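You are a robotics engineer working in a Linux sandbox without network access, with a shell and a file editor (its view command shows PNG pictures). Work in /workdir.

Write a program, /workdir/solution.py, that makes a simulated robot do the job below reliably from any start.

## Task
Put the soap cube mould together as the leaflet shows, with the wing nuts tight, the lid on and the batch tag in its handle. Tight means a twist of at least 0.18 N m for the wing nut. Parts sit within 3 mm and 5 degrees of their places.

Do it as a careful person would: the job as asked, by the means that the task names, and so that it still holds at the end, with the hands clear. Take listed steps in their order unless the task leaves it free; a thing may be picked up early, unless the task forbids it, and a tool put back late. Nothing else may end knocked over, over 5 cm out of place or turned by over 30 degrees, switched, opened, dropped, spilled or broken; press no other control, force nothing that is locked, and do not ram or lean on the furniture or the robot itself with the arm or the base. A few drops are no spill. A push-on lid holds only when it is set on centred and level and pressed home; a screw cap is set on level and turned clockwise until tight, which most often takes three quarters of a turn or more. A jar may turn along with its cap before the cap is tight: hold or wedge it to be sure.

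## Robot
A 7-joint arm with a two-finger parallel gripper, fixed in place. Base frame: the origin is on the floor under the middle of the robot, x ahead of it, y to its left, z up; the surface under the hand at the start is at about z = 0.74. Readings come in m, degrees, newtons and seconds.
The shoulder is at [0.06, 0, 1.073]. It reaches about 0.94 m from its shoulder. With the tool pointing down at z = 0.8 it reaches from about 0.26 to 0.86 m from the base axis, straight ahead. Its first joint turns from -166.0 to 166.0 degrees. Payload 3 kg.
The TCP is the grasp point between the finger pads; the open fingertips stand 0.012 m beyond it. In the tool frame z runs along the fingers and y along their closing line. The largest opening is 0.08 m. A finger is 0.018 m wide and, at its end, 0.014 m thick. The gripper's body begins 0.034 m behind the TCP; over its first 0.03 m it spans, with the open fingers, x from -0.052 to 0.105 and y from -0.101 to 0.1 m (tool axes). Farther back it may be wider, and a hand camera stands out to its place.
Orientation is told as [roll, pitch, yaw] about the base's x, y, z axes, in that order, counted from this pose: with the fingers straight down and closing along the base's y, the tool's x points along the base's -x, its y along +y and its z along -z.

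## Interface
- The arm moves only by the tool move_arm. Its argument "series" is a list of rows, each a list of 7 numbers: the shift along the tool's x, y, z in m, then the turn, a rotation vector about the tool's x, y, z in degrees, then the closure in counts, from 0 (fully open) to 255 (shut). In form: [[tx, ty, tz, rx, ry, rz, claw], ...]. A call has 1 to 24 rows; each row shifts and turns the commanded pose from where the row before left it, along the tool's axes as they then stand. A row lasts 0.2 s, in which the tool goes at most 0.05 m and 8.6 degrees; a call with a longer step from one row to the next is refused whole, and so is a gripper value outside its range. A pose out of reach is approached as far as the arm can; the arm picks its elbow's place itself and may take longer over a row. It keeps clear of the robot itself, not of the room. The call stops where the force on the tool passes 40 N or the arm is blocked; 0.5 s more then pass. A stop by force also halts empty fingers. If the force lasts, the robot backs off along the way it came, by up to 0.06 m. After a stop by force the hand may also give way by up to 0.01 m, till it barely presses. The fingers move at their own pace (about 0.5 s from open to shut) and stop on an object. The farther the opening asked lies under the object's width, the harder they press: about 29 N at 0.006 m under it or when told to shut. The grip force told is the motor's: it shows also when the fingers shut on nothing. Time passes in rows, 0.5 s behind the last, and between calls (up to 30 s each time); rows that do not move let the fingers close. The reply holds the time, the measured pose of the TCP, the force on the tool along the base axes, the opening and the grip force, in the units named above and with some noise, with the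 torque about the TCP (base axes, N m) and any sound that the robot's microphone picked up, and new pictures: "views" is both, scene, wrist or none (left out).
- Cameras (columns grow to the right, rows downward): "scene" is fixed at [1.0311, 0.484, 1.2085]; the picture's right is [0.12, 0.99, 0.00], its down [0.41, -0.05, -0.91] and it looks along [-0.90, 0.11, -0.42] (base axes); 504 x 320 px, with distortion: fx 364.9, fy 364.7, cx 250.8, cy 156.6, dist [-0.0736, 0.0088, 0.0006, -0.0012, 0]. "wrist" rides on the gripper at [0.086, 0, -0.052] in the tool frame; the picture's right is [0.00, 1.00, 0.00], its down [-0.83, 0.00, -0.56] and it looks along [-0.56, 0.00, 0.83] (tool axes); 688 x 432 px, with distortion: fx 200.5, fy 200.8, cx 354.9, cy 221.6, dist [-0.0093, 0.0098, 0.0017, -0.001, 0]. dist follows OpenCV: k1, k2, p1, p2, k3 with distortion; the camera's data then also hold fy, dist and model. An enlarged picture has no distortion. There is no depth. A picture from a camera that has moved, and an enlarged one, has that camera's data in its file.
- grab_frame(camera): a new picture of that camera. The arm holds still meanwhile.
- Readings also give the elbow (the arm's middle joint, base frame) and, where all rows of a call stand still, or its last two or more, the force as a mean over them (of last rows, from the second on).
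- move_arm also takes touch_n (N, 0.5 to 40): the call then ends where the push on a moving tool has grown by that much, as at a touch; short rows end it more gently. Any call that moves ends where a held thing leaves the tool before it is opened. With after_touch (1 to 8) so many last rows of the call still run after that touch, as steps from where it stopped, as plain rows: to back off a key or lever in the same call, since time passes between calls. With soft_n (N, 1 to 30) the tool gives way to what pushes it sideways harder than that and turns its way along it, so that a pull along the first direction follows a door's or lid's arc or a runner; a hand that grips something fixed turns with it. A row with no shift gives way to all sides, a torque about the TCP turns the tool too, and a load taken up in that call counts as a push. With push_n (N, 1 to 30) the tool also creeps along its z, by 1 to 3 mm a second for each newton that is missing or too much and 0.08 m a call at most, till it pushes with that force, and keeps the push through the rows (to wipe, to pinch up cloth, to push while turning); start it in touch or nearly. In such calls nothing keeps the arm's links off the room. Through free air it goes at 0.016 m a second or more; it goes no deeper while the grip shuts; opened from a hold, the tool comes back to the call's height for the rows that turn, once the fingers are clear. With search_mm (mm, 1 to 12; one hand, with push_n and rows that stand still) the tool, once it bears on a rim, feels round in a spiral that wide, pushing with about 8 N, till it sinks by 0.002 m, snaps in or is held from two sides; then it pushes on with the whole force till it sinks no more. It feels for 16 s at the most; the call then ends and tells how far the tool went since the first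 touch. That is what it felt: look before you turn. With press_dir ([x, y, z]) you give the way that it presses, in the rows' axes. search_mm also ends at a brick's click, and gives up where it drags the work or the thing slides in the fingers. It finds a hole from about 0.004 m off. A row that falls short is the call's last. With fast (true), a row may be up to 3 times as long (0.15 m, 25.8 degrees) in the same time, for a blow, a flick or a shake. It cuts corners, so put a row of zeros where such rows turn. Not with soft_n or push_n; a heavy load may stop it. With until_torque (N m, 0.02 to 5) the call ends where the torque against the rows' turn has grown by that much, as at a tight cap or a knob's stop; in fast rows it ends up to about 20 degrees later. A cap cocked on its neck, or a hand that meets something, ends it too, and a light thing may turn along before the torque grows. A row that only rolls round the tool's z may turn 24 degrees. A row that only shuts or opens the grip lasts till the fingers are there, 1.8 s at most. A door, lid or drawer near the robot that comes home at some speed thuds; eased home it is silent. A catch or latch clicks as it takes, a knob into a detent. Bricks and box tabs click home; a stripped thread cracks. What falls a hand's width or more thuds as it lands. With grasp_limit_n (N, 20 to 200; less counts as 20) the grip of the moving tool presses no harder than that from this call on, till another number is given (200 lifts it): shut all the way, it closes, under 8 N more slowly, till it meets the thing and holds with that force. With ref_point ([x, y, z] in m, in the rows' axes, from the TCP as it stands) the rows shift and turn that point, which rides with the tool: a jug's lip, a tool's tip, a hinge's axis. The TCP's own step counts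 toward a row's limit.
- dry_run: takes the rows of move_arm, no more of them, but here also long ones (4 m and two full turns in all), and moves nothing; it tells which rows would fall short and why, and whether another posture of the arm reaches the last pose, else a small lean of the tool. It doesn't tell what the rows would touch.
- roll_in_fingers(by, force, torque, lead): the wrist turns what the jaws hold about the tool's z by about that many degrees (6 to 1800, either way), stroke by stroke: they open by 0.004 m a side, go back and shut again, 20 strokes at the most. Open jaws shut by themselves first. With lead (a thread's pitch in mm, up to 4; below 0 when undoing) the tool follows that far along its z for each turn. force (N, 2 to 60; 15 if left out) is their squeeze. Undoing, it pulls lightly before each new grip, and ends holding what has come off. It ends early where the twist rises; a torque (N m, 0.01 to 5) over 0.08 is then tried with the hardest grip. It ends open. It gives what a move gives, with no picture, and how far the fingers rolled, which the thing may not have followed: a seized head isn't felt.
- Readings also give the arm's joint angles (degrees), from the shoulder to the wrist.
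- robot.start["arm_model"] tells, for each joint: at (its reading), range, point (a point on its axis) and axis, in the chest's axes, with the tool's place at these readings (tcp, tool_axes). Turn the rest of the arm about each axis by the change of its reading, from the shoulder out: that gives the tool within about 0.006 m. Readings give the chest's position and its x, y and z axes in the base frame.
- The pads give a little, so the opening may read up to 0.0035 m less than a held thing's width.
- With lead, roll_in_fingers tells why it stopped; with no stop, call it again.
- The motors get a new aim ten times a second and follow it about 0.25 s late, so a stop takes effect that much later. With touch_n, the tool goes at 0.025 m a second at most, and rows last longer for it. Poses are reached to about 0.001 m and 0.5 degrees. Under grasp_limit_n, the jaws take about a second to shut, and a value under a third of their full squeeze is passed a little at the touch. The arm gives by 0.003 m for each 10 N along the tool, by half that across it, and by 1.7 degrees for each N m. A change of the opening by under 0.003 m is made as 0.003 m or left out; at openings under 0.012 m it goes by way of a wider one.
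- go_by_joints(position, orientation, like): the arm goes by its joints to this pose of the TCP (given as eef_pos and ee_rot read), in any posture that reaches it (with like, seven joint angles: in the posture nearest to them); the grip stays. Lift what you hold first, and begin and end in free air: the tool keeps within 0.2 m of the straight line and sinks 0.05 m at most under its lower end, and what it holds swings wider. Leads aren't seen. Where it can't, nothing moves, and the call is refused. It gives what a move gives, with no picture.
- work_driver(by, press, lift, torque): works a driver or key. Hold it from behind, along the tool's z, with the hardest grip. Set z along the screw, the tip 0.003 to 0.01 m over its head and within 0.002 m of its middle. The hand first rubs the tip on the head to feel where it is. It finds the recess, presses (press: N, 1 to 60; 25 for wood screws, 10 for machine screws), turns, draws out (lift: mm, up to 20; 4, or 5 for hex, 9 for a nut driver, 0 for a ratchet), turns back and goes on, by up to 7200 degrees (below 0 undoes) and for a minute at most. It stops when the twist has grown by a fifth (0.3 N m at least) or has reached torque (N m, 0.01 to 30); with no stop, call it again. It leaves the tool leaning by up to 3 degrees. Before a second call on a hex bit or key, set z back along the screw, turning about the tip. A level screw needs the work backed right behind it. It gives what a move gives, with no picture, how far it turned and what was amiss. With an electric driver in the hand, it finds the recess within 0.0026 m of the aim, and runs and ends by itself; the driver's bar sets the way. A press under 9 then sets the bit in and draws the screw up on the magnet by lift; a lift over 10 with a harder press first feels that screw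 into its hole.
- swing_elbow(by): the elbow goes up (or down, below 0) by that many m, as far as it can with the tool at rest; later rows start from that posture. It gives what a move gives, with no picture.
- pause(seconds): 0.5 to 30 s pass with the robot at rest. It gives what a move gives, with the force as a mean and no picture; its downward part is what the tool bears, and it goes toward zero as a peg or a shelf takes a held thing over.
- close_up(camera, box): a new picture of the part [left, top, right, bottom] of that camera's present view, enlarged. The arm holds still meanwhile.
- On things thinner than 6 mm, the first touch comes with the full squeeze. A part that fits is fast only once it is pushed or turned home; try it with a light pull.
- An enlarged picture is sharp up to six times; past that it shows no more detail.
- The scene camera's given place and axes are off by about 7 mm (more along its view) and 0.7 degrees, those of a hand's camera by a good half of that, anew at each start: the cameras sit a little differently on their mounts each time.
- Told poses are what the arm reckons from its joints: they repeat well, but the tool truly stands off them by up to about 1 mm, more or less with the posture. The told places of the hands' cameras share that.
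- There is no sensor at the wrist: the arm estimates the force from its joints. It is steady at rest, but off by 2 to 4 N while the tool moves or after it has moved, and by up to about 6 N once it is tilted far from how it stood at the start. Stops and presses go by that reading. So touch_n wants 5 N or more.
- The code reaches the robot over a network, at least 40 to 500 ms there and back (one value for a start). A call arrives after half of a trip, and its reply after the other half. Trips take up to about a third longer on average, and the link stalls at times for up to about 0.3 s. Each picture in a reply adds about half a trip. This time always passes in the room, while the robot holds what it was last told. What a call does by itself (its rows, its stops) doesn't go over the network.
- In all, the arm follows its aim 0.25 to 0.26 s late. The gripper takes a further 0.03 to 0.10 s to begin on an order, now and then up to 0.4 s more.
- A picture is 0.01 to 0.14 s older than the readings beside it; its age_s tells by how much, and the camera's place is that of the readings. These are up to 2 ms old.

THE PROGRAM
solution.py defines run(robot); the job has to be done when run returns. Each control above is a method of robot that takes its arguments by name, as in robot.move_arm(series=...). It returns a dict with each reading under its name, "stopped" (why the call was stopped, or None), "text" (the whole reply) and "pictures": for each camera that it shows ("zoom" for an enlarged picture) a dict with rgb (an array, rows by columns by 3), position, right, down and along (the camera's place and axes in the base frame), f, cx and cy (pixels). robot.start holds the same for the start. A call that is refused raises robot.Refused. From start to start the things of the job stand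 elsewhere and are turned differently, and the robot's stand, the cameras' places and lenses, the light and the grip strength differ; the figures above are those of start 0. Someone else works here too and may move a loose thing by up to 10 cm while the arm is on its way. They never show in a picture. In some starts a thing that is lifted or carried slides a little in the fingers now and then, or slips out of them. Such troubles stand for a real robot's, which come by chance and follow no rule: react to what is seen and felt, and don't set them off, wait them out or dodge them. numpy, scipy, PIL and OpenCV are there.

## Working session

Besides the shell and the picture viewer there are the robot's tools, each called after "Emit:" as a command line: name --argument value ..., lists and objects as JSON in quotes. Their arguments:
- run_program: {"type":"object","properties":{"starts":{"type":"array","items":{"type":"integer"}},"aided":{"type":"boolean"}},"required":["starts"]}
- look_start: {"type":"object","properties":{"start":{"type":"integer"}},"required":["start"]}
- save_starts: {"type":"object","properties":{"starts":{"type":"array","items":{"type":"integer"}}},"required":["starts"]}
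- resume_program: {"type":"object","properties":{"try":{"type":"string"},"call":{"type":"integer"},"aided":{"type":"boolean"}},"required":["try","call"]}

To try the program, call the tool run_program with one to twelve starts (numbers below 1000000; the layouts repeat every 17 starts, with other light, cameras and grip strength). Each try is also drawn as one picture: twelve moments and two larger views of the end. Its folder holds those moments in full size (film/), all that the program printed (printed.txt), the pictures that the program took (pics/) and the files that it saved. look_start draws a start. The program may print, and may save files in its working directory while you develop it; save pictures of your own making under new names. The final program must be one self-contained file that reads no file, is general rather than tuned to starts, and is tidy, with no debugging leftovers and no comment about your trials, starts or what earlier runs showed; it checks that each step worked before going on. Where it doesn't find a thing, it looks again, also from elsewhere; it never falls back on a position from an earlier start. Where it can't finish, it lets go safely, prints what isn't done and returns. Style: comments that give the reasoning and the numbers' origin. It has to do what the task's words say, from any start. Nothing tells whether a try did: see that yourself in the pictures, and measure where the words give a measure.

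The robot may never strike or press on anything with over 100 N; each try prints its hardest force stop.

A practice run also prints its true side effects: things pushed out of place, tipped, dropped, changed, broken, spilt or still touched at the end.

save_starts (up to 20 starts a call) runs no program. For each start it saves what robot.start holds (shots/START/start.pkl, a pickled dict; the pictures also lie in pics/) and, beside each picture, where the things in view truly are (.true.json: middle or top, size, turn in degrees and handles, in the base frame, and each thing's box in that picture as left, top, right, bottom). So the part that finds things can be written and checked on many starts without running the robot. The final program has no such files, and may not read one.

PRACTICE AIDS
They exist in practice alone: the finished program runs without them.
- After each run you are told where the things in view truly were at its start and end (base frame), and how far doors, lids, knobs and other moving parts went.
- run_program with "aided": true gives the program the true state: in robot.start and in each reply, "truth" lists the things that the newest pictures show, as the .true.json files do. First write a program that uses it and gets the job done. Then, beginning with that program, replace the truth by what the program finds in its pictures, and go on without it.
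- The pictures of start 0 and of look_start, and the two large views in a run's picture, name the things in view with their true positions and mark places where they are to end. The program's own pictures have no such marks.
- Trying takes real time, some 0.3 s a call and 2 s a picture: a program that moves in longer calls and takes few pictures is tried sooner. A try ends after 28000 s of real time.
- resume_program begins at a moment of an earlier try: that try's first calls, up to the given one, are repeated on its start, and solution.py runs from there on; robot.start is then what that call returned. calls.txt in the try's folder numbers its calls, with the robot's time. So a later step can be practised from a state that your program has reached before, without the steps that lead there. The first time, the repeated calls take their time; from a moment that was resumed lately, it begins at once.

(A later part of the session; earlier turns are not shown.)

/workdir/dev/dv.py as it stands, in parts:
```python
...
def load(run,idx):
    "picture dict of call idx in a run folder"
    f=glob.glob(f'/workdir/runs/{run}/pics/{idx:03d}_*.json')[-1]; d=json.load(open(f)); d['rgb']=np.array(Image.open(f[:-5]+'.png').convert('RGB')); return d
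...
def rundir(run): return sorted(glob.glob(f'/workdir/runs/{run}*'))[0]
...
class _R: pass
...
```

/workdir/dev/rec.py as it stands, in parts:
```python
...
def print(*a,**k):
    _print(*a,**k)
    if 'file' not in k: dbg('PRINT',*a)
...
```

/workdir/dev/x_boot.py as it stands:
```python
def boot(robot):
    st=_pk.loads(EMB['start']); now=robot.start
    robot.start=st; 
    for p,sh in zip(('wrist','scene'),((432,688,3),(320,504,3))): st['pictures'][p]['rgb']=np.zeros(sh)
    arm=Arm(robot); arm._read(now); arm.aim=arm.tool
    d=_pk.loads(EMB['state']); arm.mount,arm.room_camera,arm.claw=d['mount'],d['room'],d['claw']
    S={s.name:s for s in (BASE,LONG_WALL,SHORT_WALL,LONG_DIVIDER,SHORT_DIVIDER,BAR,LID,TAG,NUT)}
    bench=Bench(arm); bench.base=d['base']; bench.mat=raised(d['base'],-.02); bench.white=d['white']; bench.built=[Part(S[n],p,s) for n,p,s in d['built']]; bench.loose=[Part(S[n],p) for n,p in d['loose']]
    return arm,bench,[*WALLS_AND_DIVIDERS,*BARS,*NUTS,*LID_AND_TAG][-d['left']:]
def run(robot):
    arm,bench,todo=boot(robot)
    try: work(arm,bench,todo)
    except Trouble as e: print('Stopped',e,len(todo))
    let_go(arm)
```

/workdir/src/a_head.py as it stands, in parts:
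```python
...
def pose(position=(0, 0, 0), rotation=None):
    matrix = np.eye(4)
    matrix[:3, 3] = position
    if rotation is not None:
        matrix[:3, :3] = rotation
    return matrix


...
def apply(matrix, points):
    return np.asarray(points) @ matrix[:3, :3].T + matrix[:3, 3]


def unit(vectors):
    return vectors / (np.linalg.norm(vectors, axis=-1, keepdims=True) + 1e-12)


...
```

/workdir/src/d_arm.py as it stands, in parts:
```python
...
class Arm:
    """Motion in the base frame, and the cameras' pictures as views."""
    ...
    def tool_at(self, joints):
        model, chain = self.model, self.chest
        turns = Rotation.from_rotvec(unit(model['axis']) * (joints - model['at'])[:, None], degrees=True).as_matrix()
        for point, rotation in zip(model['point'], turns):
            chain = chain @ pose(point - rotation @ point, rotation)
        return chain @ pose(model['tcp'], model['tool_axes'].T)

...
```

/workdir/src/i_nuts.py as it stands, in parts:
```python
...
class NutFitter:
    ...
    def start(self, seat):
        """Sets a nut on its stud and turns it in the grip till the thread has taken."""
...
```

```bash
cd /workdir && cat src/i_nuts.py src/z_run.py; cat dev/build.py dev/resume.py; ls dev
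```

```text
# ----------------------------------------------------------------------------------------- wing nuts

WING_SPAN, WING_WIDEST, HUB_WIDTH = 0.033, 14.4 * MM, 16.6 * MM  # the span, its height over the foot; the hub
PITCH = 1.25 * MM  # of an M8 thread
FINGER_END, FINGER_SIDE = 12.3 * MM, 9.3 * MM  # from the TCP
HAND_BODY = draw_hand(0).points[draw_hand(0).points[:, 2] < -0.03]
SWINGS = (0, 30, -30, 60, -60, 90, -90, 120, -120, 150, -150, 180)


class NutGrasp:
    """The tool on a nut that lies any way. The jaws close on the wings' tips or across the hub, and the hand
    leans by `pitch` about their line, to the side where the nut's top leans by `tilt`."""

    def __init__(self, nut, on_hub, side, pitch, end):
        self.on_hub, self.pitch, self.hull = on_hub, pitch, apply(nut.place, NUT_HULL)
        # Only a grasp along a line of the nut that is about level holds it as it lies.
        slopes = np.degrees(np.arcsin(np.abs(nut.place[2, :2])))
        self.level = slopes[on_hub] <= max(27, slopes.min())
        width, height = (HUB_WIDTH, 6 * MM) if on_hub else (WING_SPAN, WING_WIDEST)
        touched = apply(nut.place, (0, 0, height) + np.outer((-0.5, 0.5), np.eye(3)[on_hub]) * width)
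        frame = standing(touched.mean(axis=0), heading(nut.place[:3, on_hub]) + side)
        across = apply(inv(frame), self.hull)[:, 1]
        self.frame, self.width = frame @ shift(y=(across.min() + across.max()) / 2), np.ptp(across)
        self.tilt = np.degrees(np.arctan2(frame[:3, 0] @ nut.place[:3, 2], nut.place[2, 2]))
        # The fingers' lowest corner goes 5 mm under what they touch; 3 mm over it the pads' middle is beside that corner.
        deepest = max(touched[:, 2].min() - 5 * MM, self.hull[:, 2].min()) - frame[2, 3]
        slope = np.tan(np.radians(max(pitch, 1)))
        beside = (min(3 * MM / slope, 2 * FINGER_SIDE) - 3 * MM * slope) / 2
        self.tool = (self.frame @ shift(beside, 0, deepest) @ turn('y', pitch) @ shift(-FINGER_SIDE, 0, FINGER_END)
                     @ turn('z', end) @ DOWN)

    def carried(self, spot, swing, tipping):
        """The motion that tips nut and tool about the jaws' line, swings them round, and lowers them onto a spot."""
        motion = turn('z', yaw_of(self.frame) + swing) @ turn('y', tipping) @ inv(self.frame)
        corners = apply(self.tool, [(side * FINGER_SIDE, 0, FINGER_END) for side in (-1, 1)])
        return shift(*spot) @ shift(z=-apply(motion, np.r_[self.hull, corners])[:, 2].min()) @ motion


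def nut_grasps(nut):
    return [NutGrasp(nut, *choice) for choice in itertools.product((0, 1), (90, -90), range(0, 51, 5), (0, 180))]


class NutFitter:
    """Stands the wing nuts up, starts them on their studs, and runs them down."""
    STROKE = 210       # degrees: half a turn, and the 30 that the open fingers need to reach the wings
    STROKE_START = -170  # the last joint's angle at the start of a stroke; it ends 80 degrees from its other stop
    PLAY = 0.009       # m by which the jaws are wider than a nut that they come down on
    TWIST = 0.4        # N m: the 0.18 asked for, and the 0.2 by which the reading can be off

    def __init__(self, arm, bench):
        self.arm, self.bench = arm, bench
        self.started = None  # the seat whose stud has a nut that isn't tight yet

    # Taking a nut

    def fits_there(self, tool, width, nut):
        around = self.bench.around(nut)
        return (self.bench.ground.headroom(apply(tool, HAND_BODY)) > 3 * MM and hand_gap(tool, width + self.PLAY, around) > 1.5 * MM
                and Part(WRIST, tool).gap_to(around) > 0 and self.arm.reaches(tool))

    def upright_grasp(self, nut, place, grasp):
        """The tool's pose for taking a nut that stands at this place; None if the hand has no room."""
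        tools = (upright(place) @ way @ grasp for way in BOTH_WAYS)
        return max((tool for tool in tools if self.fits_there(tool, WING_SPAN, nut)), key=self.arm.wrist_room, default=None)

    def roomy_spots(self, nut, grasp):
        """Bare spots where this grasp has room however a standing nut is turned; the roomiest come first."""
        ground = self.bench.ground
        best = np.argsort(0.1 * np.linalg.norm(ground.bare - nut.place[:3, 3], axis=1) - np.minimum(ground.room, 0.08))
        roomy = (spot for spot in ground.bare[best[::4]]
                 if all(self.upright_grasp(nut, standing(spot, yaw), grasp) is not None for yaw in range(0, 180, 30)))
        return list(itertools.islice(roomy, 16))

    def plan_righting(self, nut, spots):
        """How to take a nut with the hand leaning one way and set it on its foot leaning the other way.

        Let go at under 50 degrees, a nut falls onto its foot; 25 leaves room for error.
        Returns the grasp, the tool's pose for setting it down, and the spot.
        """
        def cost(choice):
            grasp, back = choice
            left = abs(grasp.tilt - grasp.pitch - back)
            return 10 * max(left - 25, 0) + 0.7 * min(left, 25) + grasp.pitch + 0.6 * abs(back) + 10 * grasp.on_hub

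        grasps = [grasp for grasp in nut_grasps(nut) if grasp.level and self.fits_there(grasp.tool, grasp.width, nut)]
        choices = [(grasp, back) for grasp in grasps for back in range(-45, 51, 5) if abs(grasp.tilt - grasp.pitch - back) < 42]
        for (grasp, back), spot, swing in itertools.product(sorted(choices, key=cost), spots, SWINGS):
            setting = grasp.carried(spot, swing, -grasp.pitch - back) @ grasp.tool
            if self.fits_there(setting, grasp.width, nut):
                dbg('  right nut', grasp.width * 1e3, 'tilt', grasp.tilt, 'leans', grasp.pitch, back, 'swing', swing, spot * 1e3)
                return grasp, setting, spot
        return None

    def plan_shift(self, nut, spots):
        """How to carry a nut, lying as it does, to where the hand has room to lean far over it."""
        grasps = sorted(nut_grasps(nut), key=lambda grasp: (not grasp.level, grasp.pitch))
        takings = list(itertools.islice((grasp for grasp in grasps if self.fits_there(grasp.tool, grasp.width, nut)), 4))
        leaning = [grasp for grasp in grasps[::-1] if grasp.level and grasp.tilt > 0 and grasp.pitch >= 35]
        for then, spot, swing, grasp in itertools.product(leaning, spots, SWINGS, takings):
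            carried = grasp.carried(spot, swing, 0)
            # The nut may settle 10 degrees off.
            later = [shift(*spot) @ turn('z', off) @ shift(*-spot) @ carried @ then.tool for off in (-10, 10)]
            if all(self.fits_there(tool, then.width, nut) for tool in later) and self.fits_there(carried @ grasp.tool, grasp.width, nut):
                dbg('  shift nut', grasp.width * 1e3, 'tilt', grasp.tilt, 'leans', grasp.pitch, 'then', then.pitch, 'swing', swing, spot * 1e3)
                return grasp, carried @ grasp.tool, spot
        return None

    def grip(self, nut, tool, width):
        """Comes down on a nut until the fingers are there or meet the ground, and lifts it."""
        arm = self.arm
        arm.travel(raised(tool, 0.05), tool)
        arm.jaws(0.06)
        level = standing(apply(nut.place, NUT_MIDDLE[:3, 3]), 0)
        slide = Freedom([nut], (0.002, 0.002, 0, 0, 0, 3), (0.004, 0.004, 0, 0, 0, 8), level)
        fit = Fit([arm.look(level[:3, 3] + 0.03 * np.r_[np.eye(3), -np.eye(3)])], [slide], self.bench.around(nut))
        dbg('  over nut', mmdeg(slide.step), fit.support)
        if fit.support < 0.5:
            raise Trouble('a wing nut is not where it was')
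        tool = slide.motion @ tool
        arm.jaws(width + self.PLAY)
        if arm.move(raised(tool, 0.025)):
            raise Trouble('the hand met something over a wing nut')
        if not arm.move(raised(tool, 0.005), speed=0.025, touch_n=6):
            arm.move(tool, speed=0.006, touch_n=6)
        dbg('  at nut', mmdeg(to_step(inv(tool) @ arm.tool)), arm.force)
        arm.grip(width + self.PLAY)
        self.bench.loose.remove(nut)
        arm.move(raised(arm.aim, 0.025), speed=0.04)
        dbg('  lifted', arm.opening * 1e3, arm.force)
        if arm.opening < 0.008:
            raise Trouble('the fingers missed the wing nut')

    def move(self, nut, grasp, setting, spot):
        arm = self.arm
        self.grip(nut, grasp.tool, grasp.width)
        arm.travel(raised(setting, 0.02), setting)
        if not arm.move(raised(setting, 0.004), speed=0.025, touch_n=6):
            arm.move(raised(setting, -0.003), speed=0.006, touch_n=5)
        dbg('  set down', mmdeg(to_step(inv(setting) @ arm.tool)), arm.force)
        arm.release()
        arm.move(raised(arm.aim, 0.03), speed=0.06)
        nut = self.bench.measure_nut(spot)
        if nut is None:
            raise Trouble('a wing nut is not where it was set down')
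        self.bench.loose.append(nut)

    def take(self, grasp):
        """Lifts a nut that stands on its foot with this grasp; if there is none, one is first set down that way."""
        bench = self.bench
        if not any(part.shape is NUT for part in bench.loose):
            bench.survey(with_nuts=True)
        for _ in range(6):
            nuts = sorted((part for part in bench.loose if part.shape is NUT), key=lambda nut: tilt_of(nut.place))
            for nut in nuts:
                tool = self.upright_grasp(nut, nut.place, grasp) if tilt_of(nut.place) < 5 else None
                if tool is not None:
                    return self.grip(nut, tool, WING_SPAN)
            plans = ((nut, planner(nut, self.roomy_spots(nut, grasp)))
                     for planner in (self.plan_righting, self.plan_shift) for nut in nuts)
            nut, plan = next(((nut, plan) for nut, plan in plans if plan), (None, None))
            if nut is None:
                raise Trouble('the hand finds no room at a wing nut' if nuts else 'no wing nut was found')
            self.move(nut, *plan)
        raise Trouble('a wing nut would not stand')

    # On the stud

    def plan_start(self, stud):
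        """The grasp on the wings' tips, and the yaws through which it can turn the nut on this stud.

        At the end of its reach the hand has to lean outward, which leaves less of a turn.
        """
        yaws = self.arm.bearing(stud[:3, 3]) - np.arange(self.STROKE_START, 100, 6)
        for pitch in (0, 8, 12, 16, 20):
            # The tips lie 5 mm deep on the pads.
            grasp = shift(z=WING_WIDEST) @ turn('y', -pitch) @ shift(z=FINGER_END - 5 * MM) @ DOWN
            reached = [yaw for yaw in yaws if self.arm.reaches(standing(stud[:3, 3], yaw) @ shift(z=0.008) @ grasp)]
            if len(reached) > 16:
                return turn('z', -90) @ grasp, reached[0] + 90, reached[-1] + 90
        raise Trouble('a stud is out of reach')

    def start(self, seat):
        """Sets a nut on its stud and turns it in the grip till the thread has taken."""
        arm, bench = self.arm, self.bench
        grasp, first, last = self.plan_start(bench.base @ seat.place)
        dbg('===== nut', seat.place[:2, 3], 'pitch', tilt_of(grasp @ DOWN), 'yaws', first, last, 't', arm.reply['t'])
        self.take(grasp)
        in_hand = inv(grasp)

        def tool_over(base, height, yaw):
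            return standing(apply(base @ seat.place, (0, 0, height)), yaw) @ inv(in_hand)

        base, in_hand = bench.bring(NUT, in_hand, inv(bench.base) @ tool_over(bench.base, seat.entry + 0.008, first) @ in_hand)
        dbg('  in hand', mmdeg(to_step(grasp @ in_hand)))
        arm.move(tool_over(base, seat.entry + 0.002, first), speed=0.04, rest=1)
        arm.move(tool_over(base, seat.entry - 0.005, first), speed=0.006, touch_n=6)
        dbg('  on stud', mmdeg(to_step(inv(standing((base @ seat.place)[:3, 3], first)) @ arm.tool @ in_hand)), arm.force)
        height = (inv(base @ seat.place) @ arm.tool @ in_hand)[2, 3]
        lead = PITCH * (first - last) / 360
        arm.move(tool_over(base, height - 0.0005, first))
        arm.follow([tool_over(base, height - 0.0005 - lead * part, first + part * (last - first))
                    for part in np.linspace(0, 1, round((first - last) / 7))[1:]], rest=1)
        dbg('  turned ', mmdeg(to_step(inv(standing((base @ seat.place)[:3, 3], last)) @ arm.tool @ in_hand)), arm.force, arm.torque)
        dbg('  pull', arm.move(raised(arm.aim, 0.002), rest=2), mmdeg(to_step(inv(standing((base @ seat.place)[:3, 3], last)) @ arm.tool @ in_hand)), arm.force, arm.move(raised(arm.aim, -0.0015), rest=1))
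        arm.release()
        arm.move(arm.within_reach(raised(arm.aim, 0.03)), speed=0.08)

    def run_down(self, stud, wings, height):
        """Drives the nut with the open fingers astride its hub, as with a key. True once it takes the full twist."""
        arm = self.arm
        bearing = arm.bearing(stud)

        def tool(height, yaw, lean):
            """The tool leans about the height at which it meets the wings."""
            frame = standing(stud + (0, 0, WING_WIDEST), bearing) @ turn('y', -lean)
            return frame @ standing((0, 0, height - WING_WIDEST), yaw - bearing) @ DOWN

        # Down, the fingers end over the seated hub; up, they clear the wings of a nut that has just taken.
        down, up = HUB_HEIGHT * MM + FINGER_END, 0.046
        lean = next((lean for lean in range(15) if arm.reaches(tool(down, bearing, lean))), 15)
        last = bearing - self.STROKE_START - self.STROKE
        yaw = last + 50 + (wings - last - 50) % 180
        arm.travel(tool(up, yaw, lean))
        arm.jaws(HUB_WIDTH + 0.0034)
        tight, free_strokes = False, (height - 1.5 * MM) / (PITCH / 2)
        for stroke in range(16):
            if arm.move(tool(down, yaw, lean), speed=0.025, touch_n=8):
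                break
            # A stop takes effect 0.25 s late, so the strokes that may meet the bar go slowly.
            if arm.roll(yaw - last, pace=23.5 if stroke < free_strokes else 4, until_torque=self.TWIST):
                # A stop at speed can be a jolt: the twist is tried again slowly, from clear of the wings.
                arm.roll(-10)
                dbg('  free', arm.torque, tool_yaw(arm.tool))
                tight = bool(arm.roll(36, pace=1.5, until_torque=self.TWIST))
                dbg('  tight', tight, 'stroke', stroke, 'lean', lean, arm.torque, arm.force, tool_yaw(arm.tool), arm.opening * 1e3)
                break
            yaw = last + self.STROKE
            arm.move(tool(down, last + 5, lean), tool(up, last + 5, lean))
            arm.roll(5 - self.STROKE, rest=1)
        arm.move(arm.aim @ turn('z', -8), arm.aim @ turn('z', -8) @ shift(z=-0.03))
        return tight

    def put_in(self, seat):
        bench = self.bench
        if self.started is not seat:
            self.start(seat)
            self.started = seat
        tight = False
        for _ in range(5):
            stud = (bench.base @ seat.place)[:3, 3]
            nut = bench.measure_nut(stud + NUT_MIDDLE[:3, 3], stud[2] + np.array([0, 0.004, 0.008]))
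            if nut is None or np.linalg.norm(nut.place[:2, 3] - stud[:2]) > 0.008:
                self.started = None
                raise Trouble('a wing nut has come off its stud')
            # The camera puts a seated nut 0.8 mm high.
            height = nut.place[2, 3] - stud[2] - 0.8 * MM
            if tight and height < MM:
                bench.built.append(Part(NUT, standing(seat.place[:3, 3], yaw_of(inv(bench.base) @ nut.place)), seat.place))
                return
            tight = self.run_down(np.r_[nut.place[:2, 3], stud[2]], yaw_of(nut.place), height)
        raise Trouble('a wing nut would not come tight')


# ------------------------------------------------------------------------------------------- the job

def let_go(arm):
    """Puts what the hand holds back where it came from, and takes the hand up."""
    if arm.load is not None:
        taken_at, _ = arm.load
        if arm.opening > 0.5 * MM:
            with contextlib.suppress(Trouble):
                arm.travel(arm.within_reach(raised(taken_at, 0.025)), taken_at)
                arm.move(raised(taken_at, -0.003), speed=0.02, touch_n=8)
        arm.release()
    arm.rise()


def work(arm, bench, todo):
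    builder, nut_fitter = Builder(arm, bench), NutFitter(arm, bench)
    failures = 0
    while todo:
        seat = todo[0]
        dbg(save_state(arm, bench, todo))
        try:
            if seat.shape is LONG_WALL:
                builder.make_room()
            (nut_fitter if seat.shape is NUT else builder).put_in(seat)
        except Trouble as trouble:
            failures += 1
            if failures > 4:
                raise
            print(f'{trouble}; looking again')
            let_go(arm)
            bench.find_mould()
            bench.survey(with_nuts=seat.shape is NUT)
        else:
            failures = 0
            arm.barred.clear()
            todo.pop(0)


def run(robot):
    arm = Arm(robot)
    bench = Bench(arm)
    todo = [*WALLS_AND_DIVIDERS, *BARS, *NUTS, *LID_AND_TAG]
    try:
        bench.find_base()
        bench.calibrate()
        bench.survey()
        work(arm, bench, todo)
    except Trouble as trouble:
        print(f'Stopped: {trouble}. Not done: {", ".join(seat.shape.name for seat in todo)}.')
    with contextlib.suppress(Trouble):
        let_go(arm)
"""build.py [extra.py] [--embed name=file.pkl] : dev build (with recorder); build.py --final : clean build"""
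import sys,glob,re,base64,zlib,pickle
src=''.join(open(f).read() for f in sorted(glob.glob('/workdir/src/*.py')))
if '--final' in sys.argv:
    out=[l for l in src.split('\n') if not l.strip().startswith('dbg(')]
    src='\n'.join(out).rstrip('\n')+'\n'
else:
    src+='\nimport base64 as _b64, zlib as _zl\nEMB={}\n'
    for f in sys.argv[1:]:
        if '=' in f:
            n,p=f.split('=')
            if ':' in p: p,k=p.split(':'); raw=pickle.load(open(p,'rb'))[int(k)]
            else: raw=open(p,'rb').read()
            src+=f"EMB[{n!r}]=_zl.decompress(_b64.b64decode({base64.b64encode(zlib.compress(raw)).decode()!r}))\n"
        else: src+='\n'+open(f).read()
    src+=open('/workdir/dev/rec.py').read()
compile(src,'solution.py','exec'); open('/workdir/solution.py','w').write(src)
"""resume.py RUN CALL [extra.py] : builds a solution that goes on from a saved state (CALL must be a key of states.pkl; without CALL lists them)"""
import sys,glob,pickle,subprocess
d=sorted(glob.glob(f'/workdir/runs/{sys.argv[1]}*'))[0]; S=pickle.load(open(d+'/states.pkl','rb'))
if len(sys.argv)<3: print({k:pickle.loads(v)['left'] for k,v in S.items()}); sys.exit()
pickle.dump(pickle.load(open(d+'/rec.pkl','rb'))[0][2],open('/tmp/st.pkl','wb'))
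subprocess.run(['python3','/workdir/dev/build.py','start=/tmp/st.pkl',f'state={d}/states.pkl:{sys.argv[2]}','/workdir/dev/x_boot.py',*sys.argv[3:]])
build.py
dims.py
dv.py
lib0.py
log.py
m0.npy
meas.py
reach.py
rec.py
resume.py
s011.pkl
sf.py
show.py
spots.pkl
sub.py
t1.py
t10.py
t11.py
t12.py
t13.py
t14.py
t15.py
t16.py
t17.py
t18.py
t19.py
t2.py
t20.py
t21.py
t22.py
t23.py
t24.py
t25.py
t26.py
t27.py
t28.py
t3.py
t30.py
t31.py
t32.py
t4.py
t5.py
t6.py
t7.py
t8.py
t9.py
x_aided.py
x_boot.py
x_drift.py
x_fly.py
x_prec.py
x_survey.py
x_t.py
x_t1.py
x_wall.py
```

```bash
cd /workdir && cat dev/rec.py dev/x_boot.py dev/sub.py dev/x_wall.py dev/t28.py; sed -n 1,200p dev/dv.py
```

```text
# ---- development recorder (not part of the final program)
import pickle as _pk, traceback as _tb, time as _tm
class Recorder:
    def __init__(s,robot):
        s.r=robot; s.Refused=robot.Refused; s.start=robot.start; s.log=[('start',{},s._strip(robot.start))]; s.n=0; s.fits=[]
    def _strip(s,rep):
        d=dict(rep); d['pictures']={k:{a:b for a,b in p.items() if a!='rgb'} for k,p in rep.get('pictures',{}).items()}; return d
    def __getattr__(s,name):
        def f(**k):
            try: rep=getattr(s.r,name)(**k)
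            except s.r.Refused as e:
                s.log.append((name,k,{'refused':str(e)})); raise
            for p in rep.get('pictures',{}).values(): p['ordinal']=s.n; s.n+=1
            s.log.append((name,k,s._strip(rep))); return rep
        return f
    def save(s): _pk.dump(s.log,open('rec.pkl','wb')); _pk.dump(s.fits,open('fits.pkl','wb'))
_REC=None
def dbg(*a):
    np.set_printoptions(precision=2,suppress=True,linewidth=200)
    if a and a[0] is _QUIET: return
    with open('dbg.txt','a') as f: print(f'[{len(_REC.log)-1}|{len(_REC.fits)-1}]',*[round(float(x),2) if isinstance(x,(float,np.floating)) else x for x in a],file=f)
_print=print
def print(*a,**k):
    _print(*a,**k)
    if 'file' not in k: dbg('PRINT',*a)
def mmdeg(step): return np.array(step)*[1e3,1e3,1e3,1,1,1]
_vi=View.__init__
def _v(self,picture,camera,tool=None,opening=0.): _vi(self,picture,camera,tool,opening); self.ordinal=picture.get('ordinal'); self._o=opening; self._t=tool
View.__init__=_v
_fi=Fit.__init__
def _f(self,views,freedoms,others=()):
    _fi(self,views,freedoms,others)
    nm=lambda L:[(t.shape.name,t.place.copy()) for t in L]
    _REC.fits.append(dict(parts=nm(self.parts),views=[(v.ordinal,v.camera.copy(),v._t,v._o) for v in views],others=nm(others),support=self.support,call=len(_REC.log)-1,
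        freedoms=[([self.parts.index(p) for p in f.parts],f.spread,f.search,f.pivot,None if f.view is None else views.index(f.view),f.step) for f in freedoms]))
Fit.__init__=_f
_inner=run
def run(robot):
    global _REC
    _REC=Recorder(robot); t0=_tm.time()
    try: _inner(_REC)
    except Exception: print(_tb.format_exc()[-700:])
    finally: _REC.save(); print('real s',round(_tm.time()-t0),'cpu',round(_tm.process_time()))
def save_state(arm,bench,todo):
    _STATES[len(_REC.log)-1]=_pk.dumps(dict(mount=arm.mount,room=arm.room_camera,base=bench.base,white=bench.white,built=[(p.shape.name,p.place,p.seat) for p in bench.built],loose=[(p.shape.name,p.place) for p in bench.loose],left=len(todo),claw=arm.claw))
    _pk.dump(_STATES,open('states.pkl','wb')); return _QUIET
_STATES={}; _QUIET=object()
def boot(robot):
    st=_pk.loads(EMB['start']); now=robot.start
    robot.start=st; 
    for p,sh in zip(('wrist','scene'),((432,688,3),(320,504,3))): st['pictures'][p]['rgb']=np.zeros(sh)
    arm=Arm(robot); arm._read(now); arm.aim=arm.tool
    d=_pk.loads(EMB['state']); arm.mount,arm.room_camera,arm.claw=d['mount'],d['room'],d['claw']
    S={s.name:s for s in (BASE,LONG_WALL,SHORT_WALL,LONG_DIVIDER,SHORT_DIVIDER,BAR,LID,TAG,NUT)}
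    bench=Bench(arm); bench.base=d['base']; bench.mat=raised(d['base'],-.02); bench.white=d['white']; bench.built=[Part(S[n],p,s) for n,p,s in d['built']]; bench.loose=[Part(S[n],p) for n,p in d['loose']]
    return arm,bench,[*WALLS_AND_DIVIDERS,*BARS,*NUTS,*LID_AND_TAG][-d['left']:]
def run(robot):
    arm,bench,todo=boot(robot)
    try: work(arm,bench,todo)
    except Trouble as e: print('Stopped',e,len(todo))
    let_go(arm)
def sub(p,*pairs):
    s=open('/workdir/'+p).read()
    for a,b in pairs:
        assert s.count(a)==1,(p,a[:70],s.count(a))
        s=s.replace(a,b)
    open('/workdir/'+p,'w').write(s)
def run(robot):
    arm,bench,todo=boot(robot); B=Builder(arm,bench); seat=todo[0]
    target = bench.base @ bench.target(seat)
    part=min((p for p in bench.loose if p.shape is LONG_WALL),key=lambda p:abs(wrap(yaw_of(p.place)-yaw_of(target))))
    grasp, way = plan(arm, part, target, seat.ways, seat.entry, bench.around(part))
    B.take(part,grasp); bench.loose.remove(part); S={'h':inv(grasp.tool)}
    def tool_over(h,n=(0,0,0)): return S['b'] @ bench.target(seat) @ standing((n[0]*MM,n[1]*MM,h),n[2]) @ way @ inv(S['h'])
    S['b'],S['h']=bench.bring(seat.shape,S['h'],raised(bench.target(seat),seat.entry+.02)@way)
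    def see(tag):
        old=S['b']; S['b'],S['h']=bench.see_in_hand(seat.shape,S['h'])
        dbg('EXP',tag,mmdeg(to_step(inv(S['b'] @ bench.target(seat) @ way) @ arm.tool @ S['h'])),'base',mmdeg(to_step(inv(old)@S['b']))[[0,1,5]],arm.force)
    arm.move(tool_over(.071),speed=.06,rest=1)
    arm.move(tool_over(.060),speed=.012,touch_n=10,rest=1)
    for mode in (0,1,2):
      for o in ((0,0,0),(0,-.5,0),(.7,0,0),(-1,.3,0),(0,2.2,0),(0,0,.3),(.6,1,-.3)):
        arm.move(tool_over(.060,o),speed=.01,rest=1)
        if mode==0:
            t=np.linspace(0,1,49)[1:]; P=[(.0555-.005*u,(o[0]+.7*np.sin(2*np.pi*u),o[1]+2.2*np.sin(6*np.pi*u),o[2])) for u in t]
        elif mode==1:
            t=np.linspace(0,1,49)[1:]; P=[(.054-.004*u,(o[0]+1.2*np.sin(4*np.pi*u),o[1]+2.5*np.sin(6*np.pi*u),o[2])) for u in t]
        else:
            t=np.linspace(0,1,73)[1:]; P=[(.055-.006*u,(o[0]+1.5*np.sin(4*np.pi*u),o[1]+3*np.sin(10*np.pi*u),o[2])) for u in t]
        arm.follow([tool_over(*p) for p in P],rest=1); see(f'{mode} {o}')
exec(open('/workdir/dev/dv.py').read())
arm,bench,L=restore('024_start26',777); V=views_of('024_start26',arm,L,431,446)
bench.ground=g=Ground(V,bench.mat@FIELD_MIDDLE,FIELD,bench.white,bench.around()); print([apply(inv(bench.base),s)[:2].round(3)*1e3 for s in g.spots])
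nf=NutFitter(arm,bench); grasp,_,_=nf.plan_start(bench.base@NUTS[3].place)
nut=[p for p in bench.loose if p.shape is NUT][0]; place=nut.place.copy(); mid=apply(place,NUT_MIDDLE[:3,3])
print(tilt_of(place),apply(inv(bench.base),mid)*1e3)
roomy=g.bare[np.argmax(g.room)]
for name,at,dz in (('there',mid,0),('by tag',apply(bench.base,(.425,-.17,0)),0),('edge',apply(bench.base,(.36,-.245,0)),0),('roomy',roomy,.009)):
  print(name)
  for a in range(0,360,45):
    nut.place=shift(at[0],at[1],mid[2]+dz)@turn('z',a)@shift(*-mid)@place; t=time.time(); S=nf.roomy_spots(nut,grasp); r=nf.plan_righting(nut,S) or nf.plan_shift(nut,S)
    if r is None or time.time()-t>5: print('   none' if r is None else '   slow',a,time.time()-t)
print(time.time()-t)
import sys,pickle,glob,json,time,os
for f in sorted(glob.glob('/workdir/src/*.py')): exec(compile(open(f).read(),f,'exec'))
from PIL import Image, ImageDraw
np.set_printoptions(precision=2,suppress=True,linewidth=170)
MT=pose((.086,-.0016,-.0518),Rotation.from_matrix(np.array([[0,1,0],[-.827,0,-.5622],[-.5622,0,.827]]).T).as_matrix())
def overlay(view,things,others=(),scale=2,crop=False,hand=False,gain=1.):
    im=cv2.resize(np.clip(view.rgb*gain,0,255).astype(np.uint8),None,fx=scale,fy=scale,interpolation=cv2.INTER_CUBIC)
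    if hand and len(view.hand):
        u,v=np.meshgrid(np.arange(0,view.extent[0],4),np.arange(0,view.extent[1],4)); uv=np.c_[u.ravel(),v.ravel()]
        P=apply(view.camera,np.c_[(uv-view.centre)/view.focal,np.ones(len(uv))])
        for q in uv[view.hidden(P,view.hand)]: cv2.circle(im,tuple(int(a) for a in (q+.5)*scale),1,(255,0,255),-1)
    e=Edges(view,things,others,.001) if things else None
    if e is not None and len(e.points):
        g,w=e.match(np.zeros(len(e.points)),np.hypot(1,.4*MM/e.pixel_size))
        for p,n,ww in zip(e.pixels,e.normals,w):
            t=np.array([n[1],-n[0]])*2.5/scale; a=((p-t+.5)*scale-.5)*16; b=((p+t+.5)*scale-.5)*16
            cv2.line(im,tuple(int(x) for x in a),tuple(int(x) for x in b),(0,255,0) if ww>.5 else (255,255,0) if ww>.15 else (255,0,0),1,cv2.LINE_AA,4)
        if crop:
            lo=np.maximum((e.pixels.min(0)-15)*scale,0).astype(int); hi=((e.pixels.max(0)+15)*scale).astype(int); im=im[lo[1]:hi[1],lo[0]:hi[0]]
    return im
def sheet(ims,out='/workdir/m1.png',width=1500,labels=None):
    x=y=h=0; pos=[]
    for i in ims:
        if x+i.shape[1]>width and x>0: x=0;y+=h+3;h=0
        pos.append((x,y)); x+=i.shape[1]+3; h=max(h,i.shape[0])
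    W=Image.new('RGB',(max(p[0]+i.shape[1] for p,i in zip(pos,ims)),y+h)); d=ImageDraw.Draw(W)
    for k,(p,i) in enumerate(zip(pos,ims)):
        W.paste(Image.fromarray(np.ascontiguousarray(i).astype(np.uint8)),p)
        if labels: d.text((p[0]+2,p[1]+2),str(labels[k]),fill=(255,255,0))
    W.save(out)
def mmdeg(step): return np.array(step)*[1e3,1e3,1e3,1,1,1]
def dbg(*a): print(*a)
def load(run,idx):
    "picture dict of call idx in a run folder"
    f=glob.glob(f'/workdir/runs/{run}/pics/{idx:03d}_*.json')[-1]; d=json.load(open(f)); d['rgb']=np.array(Image.open(f[:-5]+'.png').convert('RGB')); return d
def zooms(run): return [int(os.path.basename(f)[:3]) for f in sorted(glob.glob(f'/workdir/runs/{run}/pics/*_zoom.json'))]
def pics(run): return [int(os.path.basename(f)[:3]) for f in sorted(glob.glob(f'/workdir/runs/{run}/pics/*.json'))]
SHN={s.name:s for s in (BASE,LONG_WALL,SHORT_WALL,LONG_DIVIDER,SHORT_DIVIDER,BAR,LID,TAG,NUT)}
def rundir(run): return sorted(glob.glob(f'/workdir/runs/{run}*'))[0]
def nth(run,k):
    f=sorted(glob.glob(rundir(run)+'/pics/*_zoom.json'),key=lambda f:int(os.path.basename(f).split('_')[0]))[k]; d=json.load(open(f)); d['rgb']=np.array(Image.open(f[:-5]+'.png').convert('RGB')); return d
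def fits(run): return pickle.load(open(rundir(run)+'/fits.pkl','rb'))
def refit(run,k):
    "views, freedoms, others of a recorded fit"
    f=fits(run)[k]; P=[Part(SHN[n],p) for n,p in f['parts']]; V=[View(nth(run,o),c,t,op) for o,c,t,op in f['views']]
    return V,[Freedom([P[i] for i in idx],sp,se,pv,None if v is None else V[v]) for idx,sp,se,pv,v,_ in f['freedoms']],[Part(SHN[n],p) for n,p in f['others']]
def show_fit(fit,scale=1.5,gain=1.2,crop=False):
    return [overlay(v,[Part(p.shape,fit.place_of(p,v)) for p in fit.parts],fit.others,scale=scale,gain=gain,crop=crop) for v in fit.views]
SURVEY={s:(f'013_start{s}' if s in (1,2,5,6,7) else f'014_start{s}') for s in range(17)}
def survey(s):
    run=SURVEY[s]; d=pickle.load(open(rundir(run)+'/survey.pkl','rb'))
    d['views']=[View(nth(run,o),c,t,op) for o,t,c,op in d['views']]; return d
SH={'long mould wall':LONG_WALL,'short mould wall':SHORT_WALL,'long divider':LONG_DIVIDER,'short divider':SHORT_DIVIDER,'clamp bar':BAR,'mould lid':LID,'batch tag':TAG,'wing nut':NUT}
def true_parts(s):
    th={}
    for t in survey_truth(s): th[(t['name'],tuple(t['centre']))]=t
    for c in ('scene','wrist'):
        for t in json.load(open(f'/workdir/shots/{s}/pics/000_{c}.true.json'))['things']: th[(t['name'],tuple(t['centre']))]=t
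    out=[]
    for t in th.values():
        if t['name'] in SH:
            sh=SH[t['name']]; p=Part(sh,standing(np.array(t['centre'])-(0,0,sh.size[2]/2),t['yaw']-(90 if sh is BAR else 0))); p.t=t
            if not any(q.shape is sh and distance(q.place,p.place)<.003 for q in out): out.append(p)
    return out
def survey_truth(s): return pickle.load(open(rundir(SURVEY[s])+'/survey.pkl','rb'))['truth']
class _R: pass
def restore(run,call):
    "arm, bench (as saved at that call) and the call log"
    d=rundir(run); L=pickle.load(open(d+'/rec.pkl','rb')); r=_R(); r.start=L[0][2]
    for p,sh in zip(('wrist','scene'),((432,688,3),(320,504,3))): r.start['pictures'][p]['rgb']=np.zeros(sh)
    arm=Arm(r); s=pickle.loads(pickle.load(open(d+'/states.pkl','rb'))[call]); arm.mount,arm.room_camera=s['mount'],s['room']
    bench=Bench(arm); bench.base=s['base']; bench.mat=raised(s['base'],-.02); bench.white=s['white']; bench.built=[Part(SHN[n],p,q) for n,p,q in s['built']]; bench.loose=[Part(SHN[n],p) for n,p in s['loose']]
    return arm,bench,L
def views_of(run,arm,L,a,b,camera='wrist'):
    out=[]; w=.08
    for i,(n,k,r) in enumerate(L[:b+1]):
        w=r.get('gripper_width',w)
        if i>=a and n=='close_up' and k['camera']==camera:
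            p=nth(run,r['pictures']['zoom']['ordinal'])
            if camera=='wrist': t=told_camera(p)@inv(arm.told_mount); out.append(View(p,t@arm.mount,t,w))
            else: out.append(View(p,arm.room_camera))
    return out
```

```bash
cd /workdir && cat dev/x_fly.py; ls runs | tail -12; for r in runs/03[5-9]_start41; do echo == $r; cut -c1-220 $r/dbg.txt | head -14; done
```

```text
def run(robot):
    arm=Arm(robot); bench=Bench(arm)
    T=arm.viewpoint(np.array([.165,.70,.769]),82,.36,lean=20,slant=0); like=arm.posture(T)
    def fly(T,**k):
        o=Rotation.from_matrix((T @ DOWN)[:3, :3]).as_euler('xyz', degrees=True)
        try: r=arm.call('go_by_joints',position=T[:3,3].tolist(),orientation=o.tolist(),**k); arm.aim=T; arm._read(r); dbg('EXP ok',arm.joints); return True
        except Trouble as e: dbg('EXP',e); return False
    def swing():
        try: r=robot.swing_elbow(by=.1); arm._read(r); dbg('EXP swing',arm.joints,r['elbow'],r['text'][-300:].replace('\n',' | '))
        except robot.Refused as e: dbg('EXP',e)
    if not fly(T,like=[float(a) for a in like]):
        swing()
        if not fly(T,like=[float(a) for a in like]):
            dbg('EXP',arm.move(raised(arm.aim,-.1)),arm.tool[:3,3],arm.joints,arm.reply['elbow'])
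            if not fly(T,like=[float(a) for a in like]):
                swing(); fly(T,like=[float(a) for a in like])
    fly(tool_pose((.45,.3,1.25),10)@turn('y',45)); robot.grab_frame(camera='wrist')
    fly(tool_pose((.45,.3,1.25),10)@turn('y',-45)); robot.grab_frame(camera='wrist')
030_start55
030_start63
030_start66
031_start36
032_start36
033_start0
034_start0
035_start0
036_start0
037_start41
038_start41
039_start41
== runs/037_start41
[0|-1] EXP [-0.16  0.34  1.1 ] -0.0 [ 63.4 -42.5  50.2 138.6  32.5  74.3  95.1]
[1|-1] EXP go_by_joints was refused: it found no way there; nothing moved
[2|-1] EXP None [-0.05  0.46  1.08] [  2.6 -85.1  62.8 124.5  69.5 109.1  53.3]
[3|-1] EXP go_by_joints was refused: it found no way there; nothing moved
[4|-1]    stopped: a row fell short [-0.6 -1.7  0.2] [-0.05 -0.27  0.04] 80.0
[4|-1] EXP a row fell short [-0.01  0.51  1.08] [ -7.8 -81.9  66.7 117.9  71.2 106.2  49.9]
[5|-1] EXP go_by_joints was refused: it found no way there; nothing moved
[6|-1]    stopped: a row fell short [-0.5 -1.8  0.1] [-0.05 -0.28  0.06] 80.0
[6|-1] EXP a row fell short [-0.01  0.51  1.08] [ -7.7 -81.9  66.7 118.   71.2 106.2  50. ]
[7|-1] EXP go_by_joints was refused: it found no way there; nothing moved
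[8|-1]    stopped: a row fell short [-0.7 -1.9  0.3] [-0.03 -0.28  0.05] 80.0
[8|-1] EXP a row fell short [-0.01  0.51  1.08] [ -7.7 -81.9  66.7 118.   71.2 106.2  50. ]
[8|-1] PRINT real s 6 cpu 1
== runs/038_start41
[2|-1] EXP None [-0.16  0.34  1.2 ] [ 62.3 -42.7  43.8 125.7  28.   88.   96.5] [-0.07, -0.1241, 1.3458]
[3|-1] EXP go_by_joints was refused: it found no way there; nothing moved
[4|-1]    stopped: a row fell short [-0.5 -0.2 -0.6] [ 0.   -0.09  0.09] 80.0
[4|-1] EXP a row fell short [-0.16  0.34  1.22] [ 60.3 -42.8  43.4 121.8  27.8  91.7  96.1] [-0.074, -0.1199, 1.346]
[5|-1] EXP go_by_joints was refused: it found no way there; nothing moved
[6|-1]    stopped: a row fell short [-0.6 -0.4 -0.7] [ 0.01 -0.1   0.1 ] 80.0
[6|-1] EXP a row fell short [-0.16  0.34  1.22] [ 60.4 -42.8  43.4 121.8  27.8  91.7  96.1] [-0.074, -0.1199, 1.346]
[7|-1] EXP go_by_joints was refused: it found no way there; nothing moved
[8|-1]    stopped: a row fell short [-0.5 -0.3 -0.8] [ 0.01 -0.09  0.09] 80.0
[8|-1] EXP a row fell short [-0.16  0.34  1.22] [ 60.4 -42.8  43.4 121.8  27.8  91.7  96.1] [-0.074, -0.1199, 1.346]
[9|-1] EXP go_by_joints was refused: it found no way there; nothing moved
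[11|-1] PRINT Traceback (most recent call last):
  File "solution.py", line 1856, in run
    try: _inner(_REC)
== runs/039_start41
[1|-1] EXP go_by_joints was refused: it found no way there; nothing moved
[2|-1]    stopped: a row fell short [-0.2  0.3  0.1] [-0.18 -0.09  0.09] 80.0
[2|-1] EXP swing [ 72.1 -36.8  44.  139.3  26.1  70.8 100.7] [-0.0378, -0.1171, 1.3621] 0.09, 0.09] | gripper_width: 0.08 | gripper_force: 0.0 | joint angles: [72.1, -36.8, 44.0, 139.3, 26.1, 70.8, 100.7] | elbow: [-0.03
[3|-1] EXP go_by_joints was refused: it found no way there; nothing moved
[4|-1] EXP None [-0.16  0.34  1.  ] [ 67.1 -31.4  55.4 148.3  31.4  55.1  98.9] [-0.0512, -0.0892, 1.3671]
[5|-1] EXP go_by_joints was refused: it found no way there; nothing moved
[6|-1]    stopped: a row fell short [-0.1 -1.5  1.2] [ 0.06 -0.09  0.01] 80.0
[6|-1] EXP swing [ 67.2 -31.5  55.3 148.3  31.4  55.1  98.9] [-0.0512, -0.0892, 1.3671] -0.09, 0.01] | gripper_width: 0.08 | gripper_force: 0.0 | joint angles: [67.2, -31.5, 55.3, 148.3, 31.4, 55.1, 98.9] | elbow: [-0.05
[7|-1] EXP go_by_joints was refused: it found no way there; nothing moved
[8|-1] EXP go_by_joints was refused: it found no way there; nothing moved
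[10|-1] EXP go_by_joints was refused: it found no way there; nothing moved
[11|-1] PRINT real s 12 cpu 0
```

```bash
cd /workdir && ls runs/039_start41 runs/039_start41/pics runs/039_start41/film | head -50; cat > dev/t33.py <<'E'
exec(open('/workdir/dev/dv.py').read())
L=pickle.load(open(rundir('039_start41')+'/rec.pkl','rb')); r=_R(); r.start=L[0][2]
for p,sh in zip(('wrist','scene'),((432,688,3),(320,504,3))): r.start['pictures'][p]['rgb']=np.zeros(sh)
arm=Arm(r)
def pts(j):
    m,chain=arm.model,arm.chest; out=[]
    turns=Rotation.from_rotvec(unit(m['axis'])*(j-m['at'])[:,None],degrees=True).as_matrix()
    for p,R in zip(m['point'],turns):
        out.append(apply(chain,p)); chain=chain@pose(p-R@p,R)
    return np.array(out+[arm.tool_at(j)[:3,3]])
np.set_printoptions(precision=3)
for j in ([63.4,-42.5,50.2,138.6,32.5,74.3,95.1],[2.6,-85.1,62.8,124.5,69.5,109.1,53.3],[-7.8,-81.9,66.7,117.9,71.2,106.2,49.9],[60.3,-42.8,43.4,121.8,27.8,91.7,96.1],[72.1,-36.8,44.0,139.3,26.1,70.8,100.7],[67.1,-31.4,55.4,148.3,31.4,55.1,98.9]):
    print(*pts(np.array(j))[2:])
print(r.start['pictures']['scene']['position'], arm.model['range'].tolist())
E
python3 dev/t33.py
```

```text
runs/039_start41:
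calls.txt
dbg.txt
film
film.png
fits.pkl
pics
printed.txt
rec.pkl
solution.py

runs/039_start41/film:
00_0s.png
01_0s.png
02_0s.png
03_0s.png
04_0s.png
05_0s.png
06_5s.png
07_5s.png
08_5s.png
09_5s.png
10_5s.png
11_5s.png

runs/039_start41/pics:
000_scene.json
000_scene.png
000_wrist.json
000_wrist.png
009_wrist.json
009_wrist.png
011_wrist.json
011_wrist.png
[-0.036 -0.191  1.306] [-0.075 -0.128  1.342] [-0.154  0.255  1.306] [-0.154  0.255  1.306] [-0.162  0.343  1.199] [-0.162  0.344  1.099]
[-0.255 -0.014  1.1  ] [-0.255  0.059  1.138] [-0.106  0.389  1.29 ] [-0.106  0.389  1.29 ] [-0.054  0.46   1.183] [-0.053  0.46   1.083]
[-0.25   0.043  1.118] [-0.235  0.117  1.15 ] [-0.062  0.444  1.283] [-0.062  0.444  1.283] [-0.005  0.511  1.176] [-0.005  0.511  1.076]
[-0.047 -0.186  1.305] [-0.074 -0.12   1.346] [-0.152  0.255  1.431] [-0.152  0.255  1.431] [-0.162  0.343  1.324] [-0.161  0.343  1.224]
[ 0.002 -0.18   1.326] [-0.038 -0.117  1.362] [-0.146  0.256  1.306] [-0.146  0.256  1.306] [-0.162  0.343  1.2  ] [-0.162  0.343  1.1  ]
[-0.004 -0.152  1.343] [-0.051 -0.088  1.367] [-0.149  0.256  1.206] [-0.149  0.256  1.206] [-0.162  0.343  1.099] [-0.162  0.344  0.999]
[0.96  0.229 1.202] [[-164.0, 164.0], [-99.0, 99.0], [-164.0, 164.0], [6.0, 174.0], [-164.0, 164.0], [-33.0, 179.0], [-209.0, 119.0]]
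```

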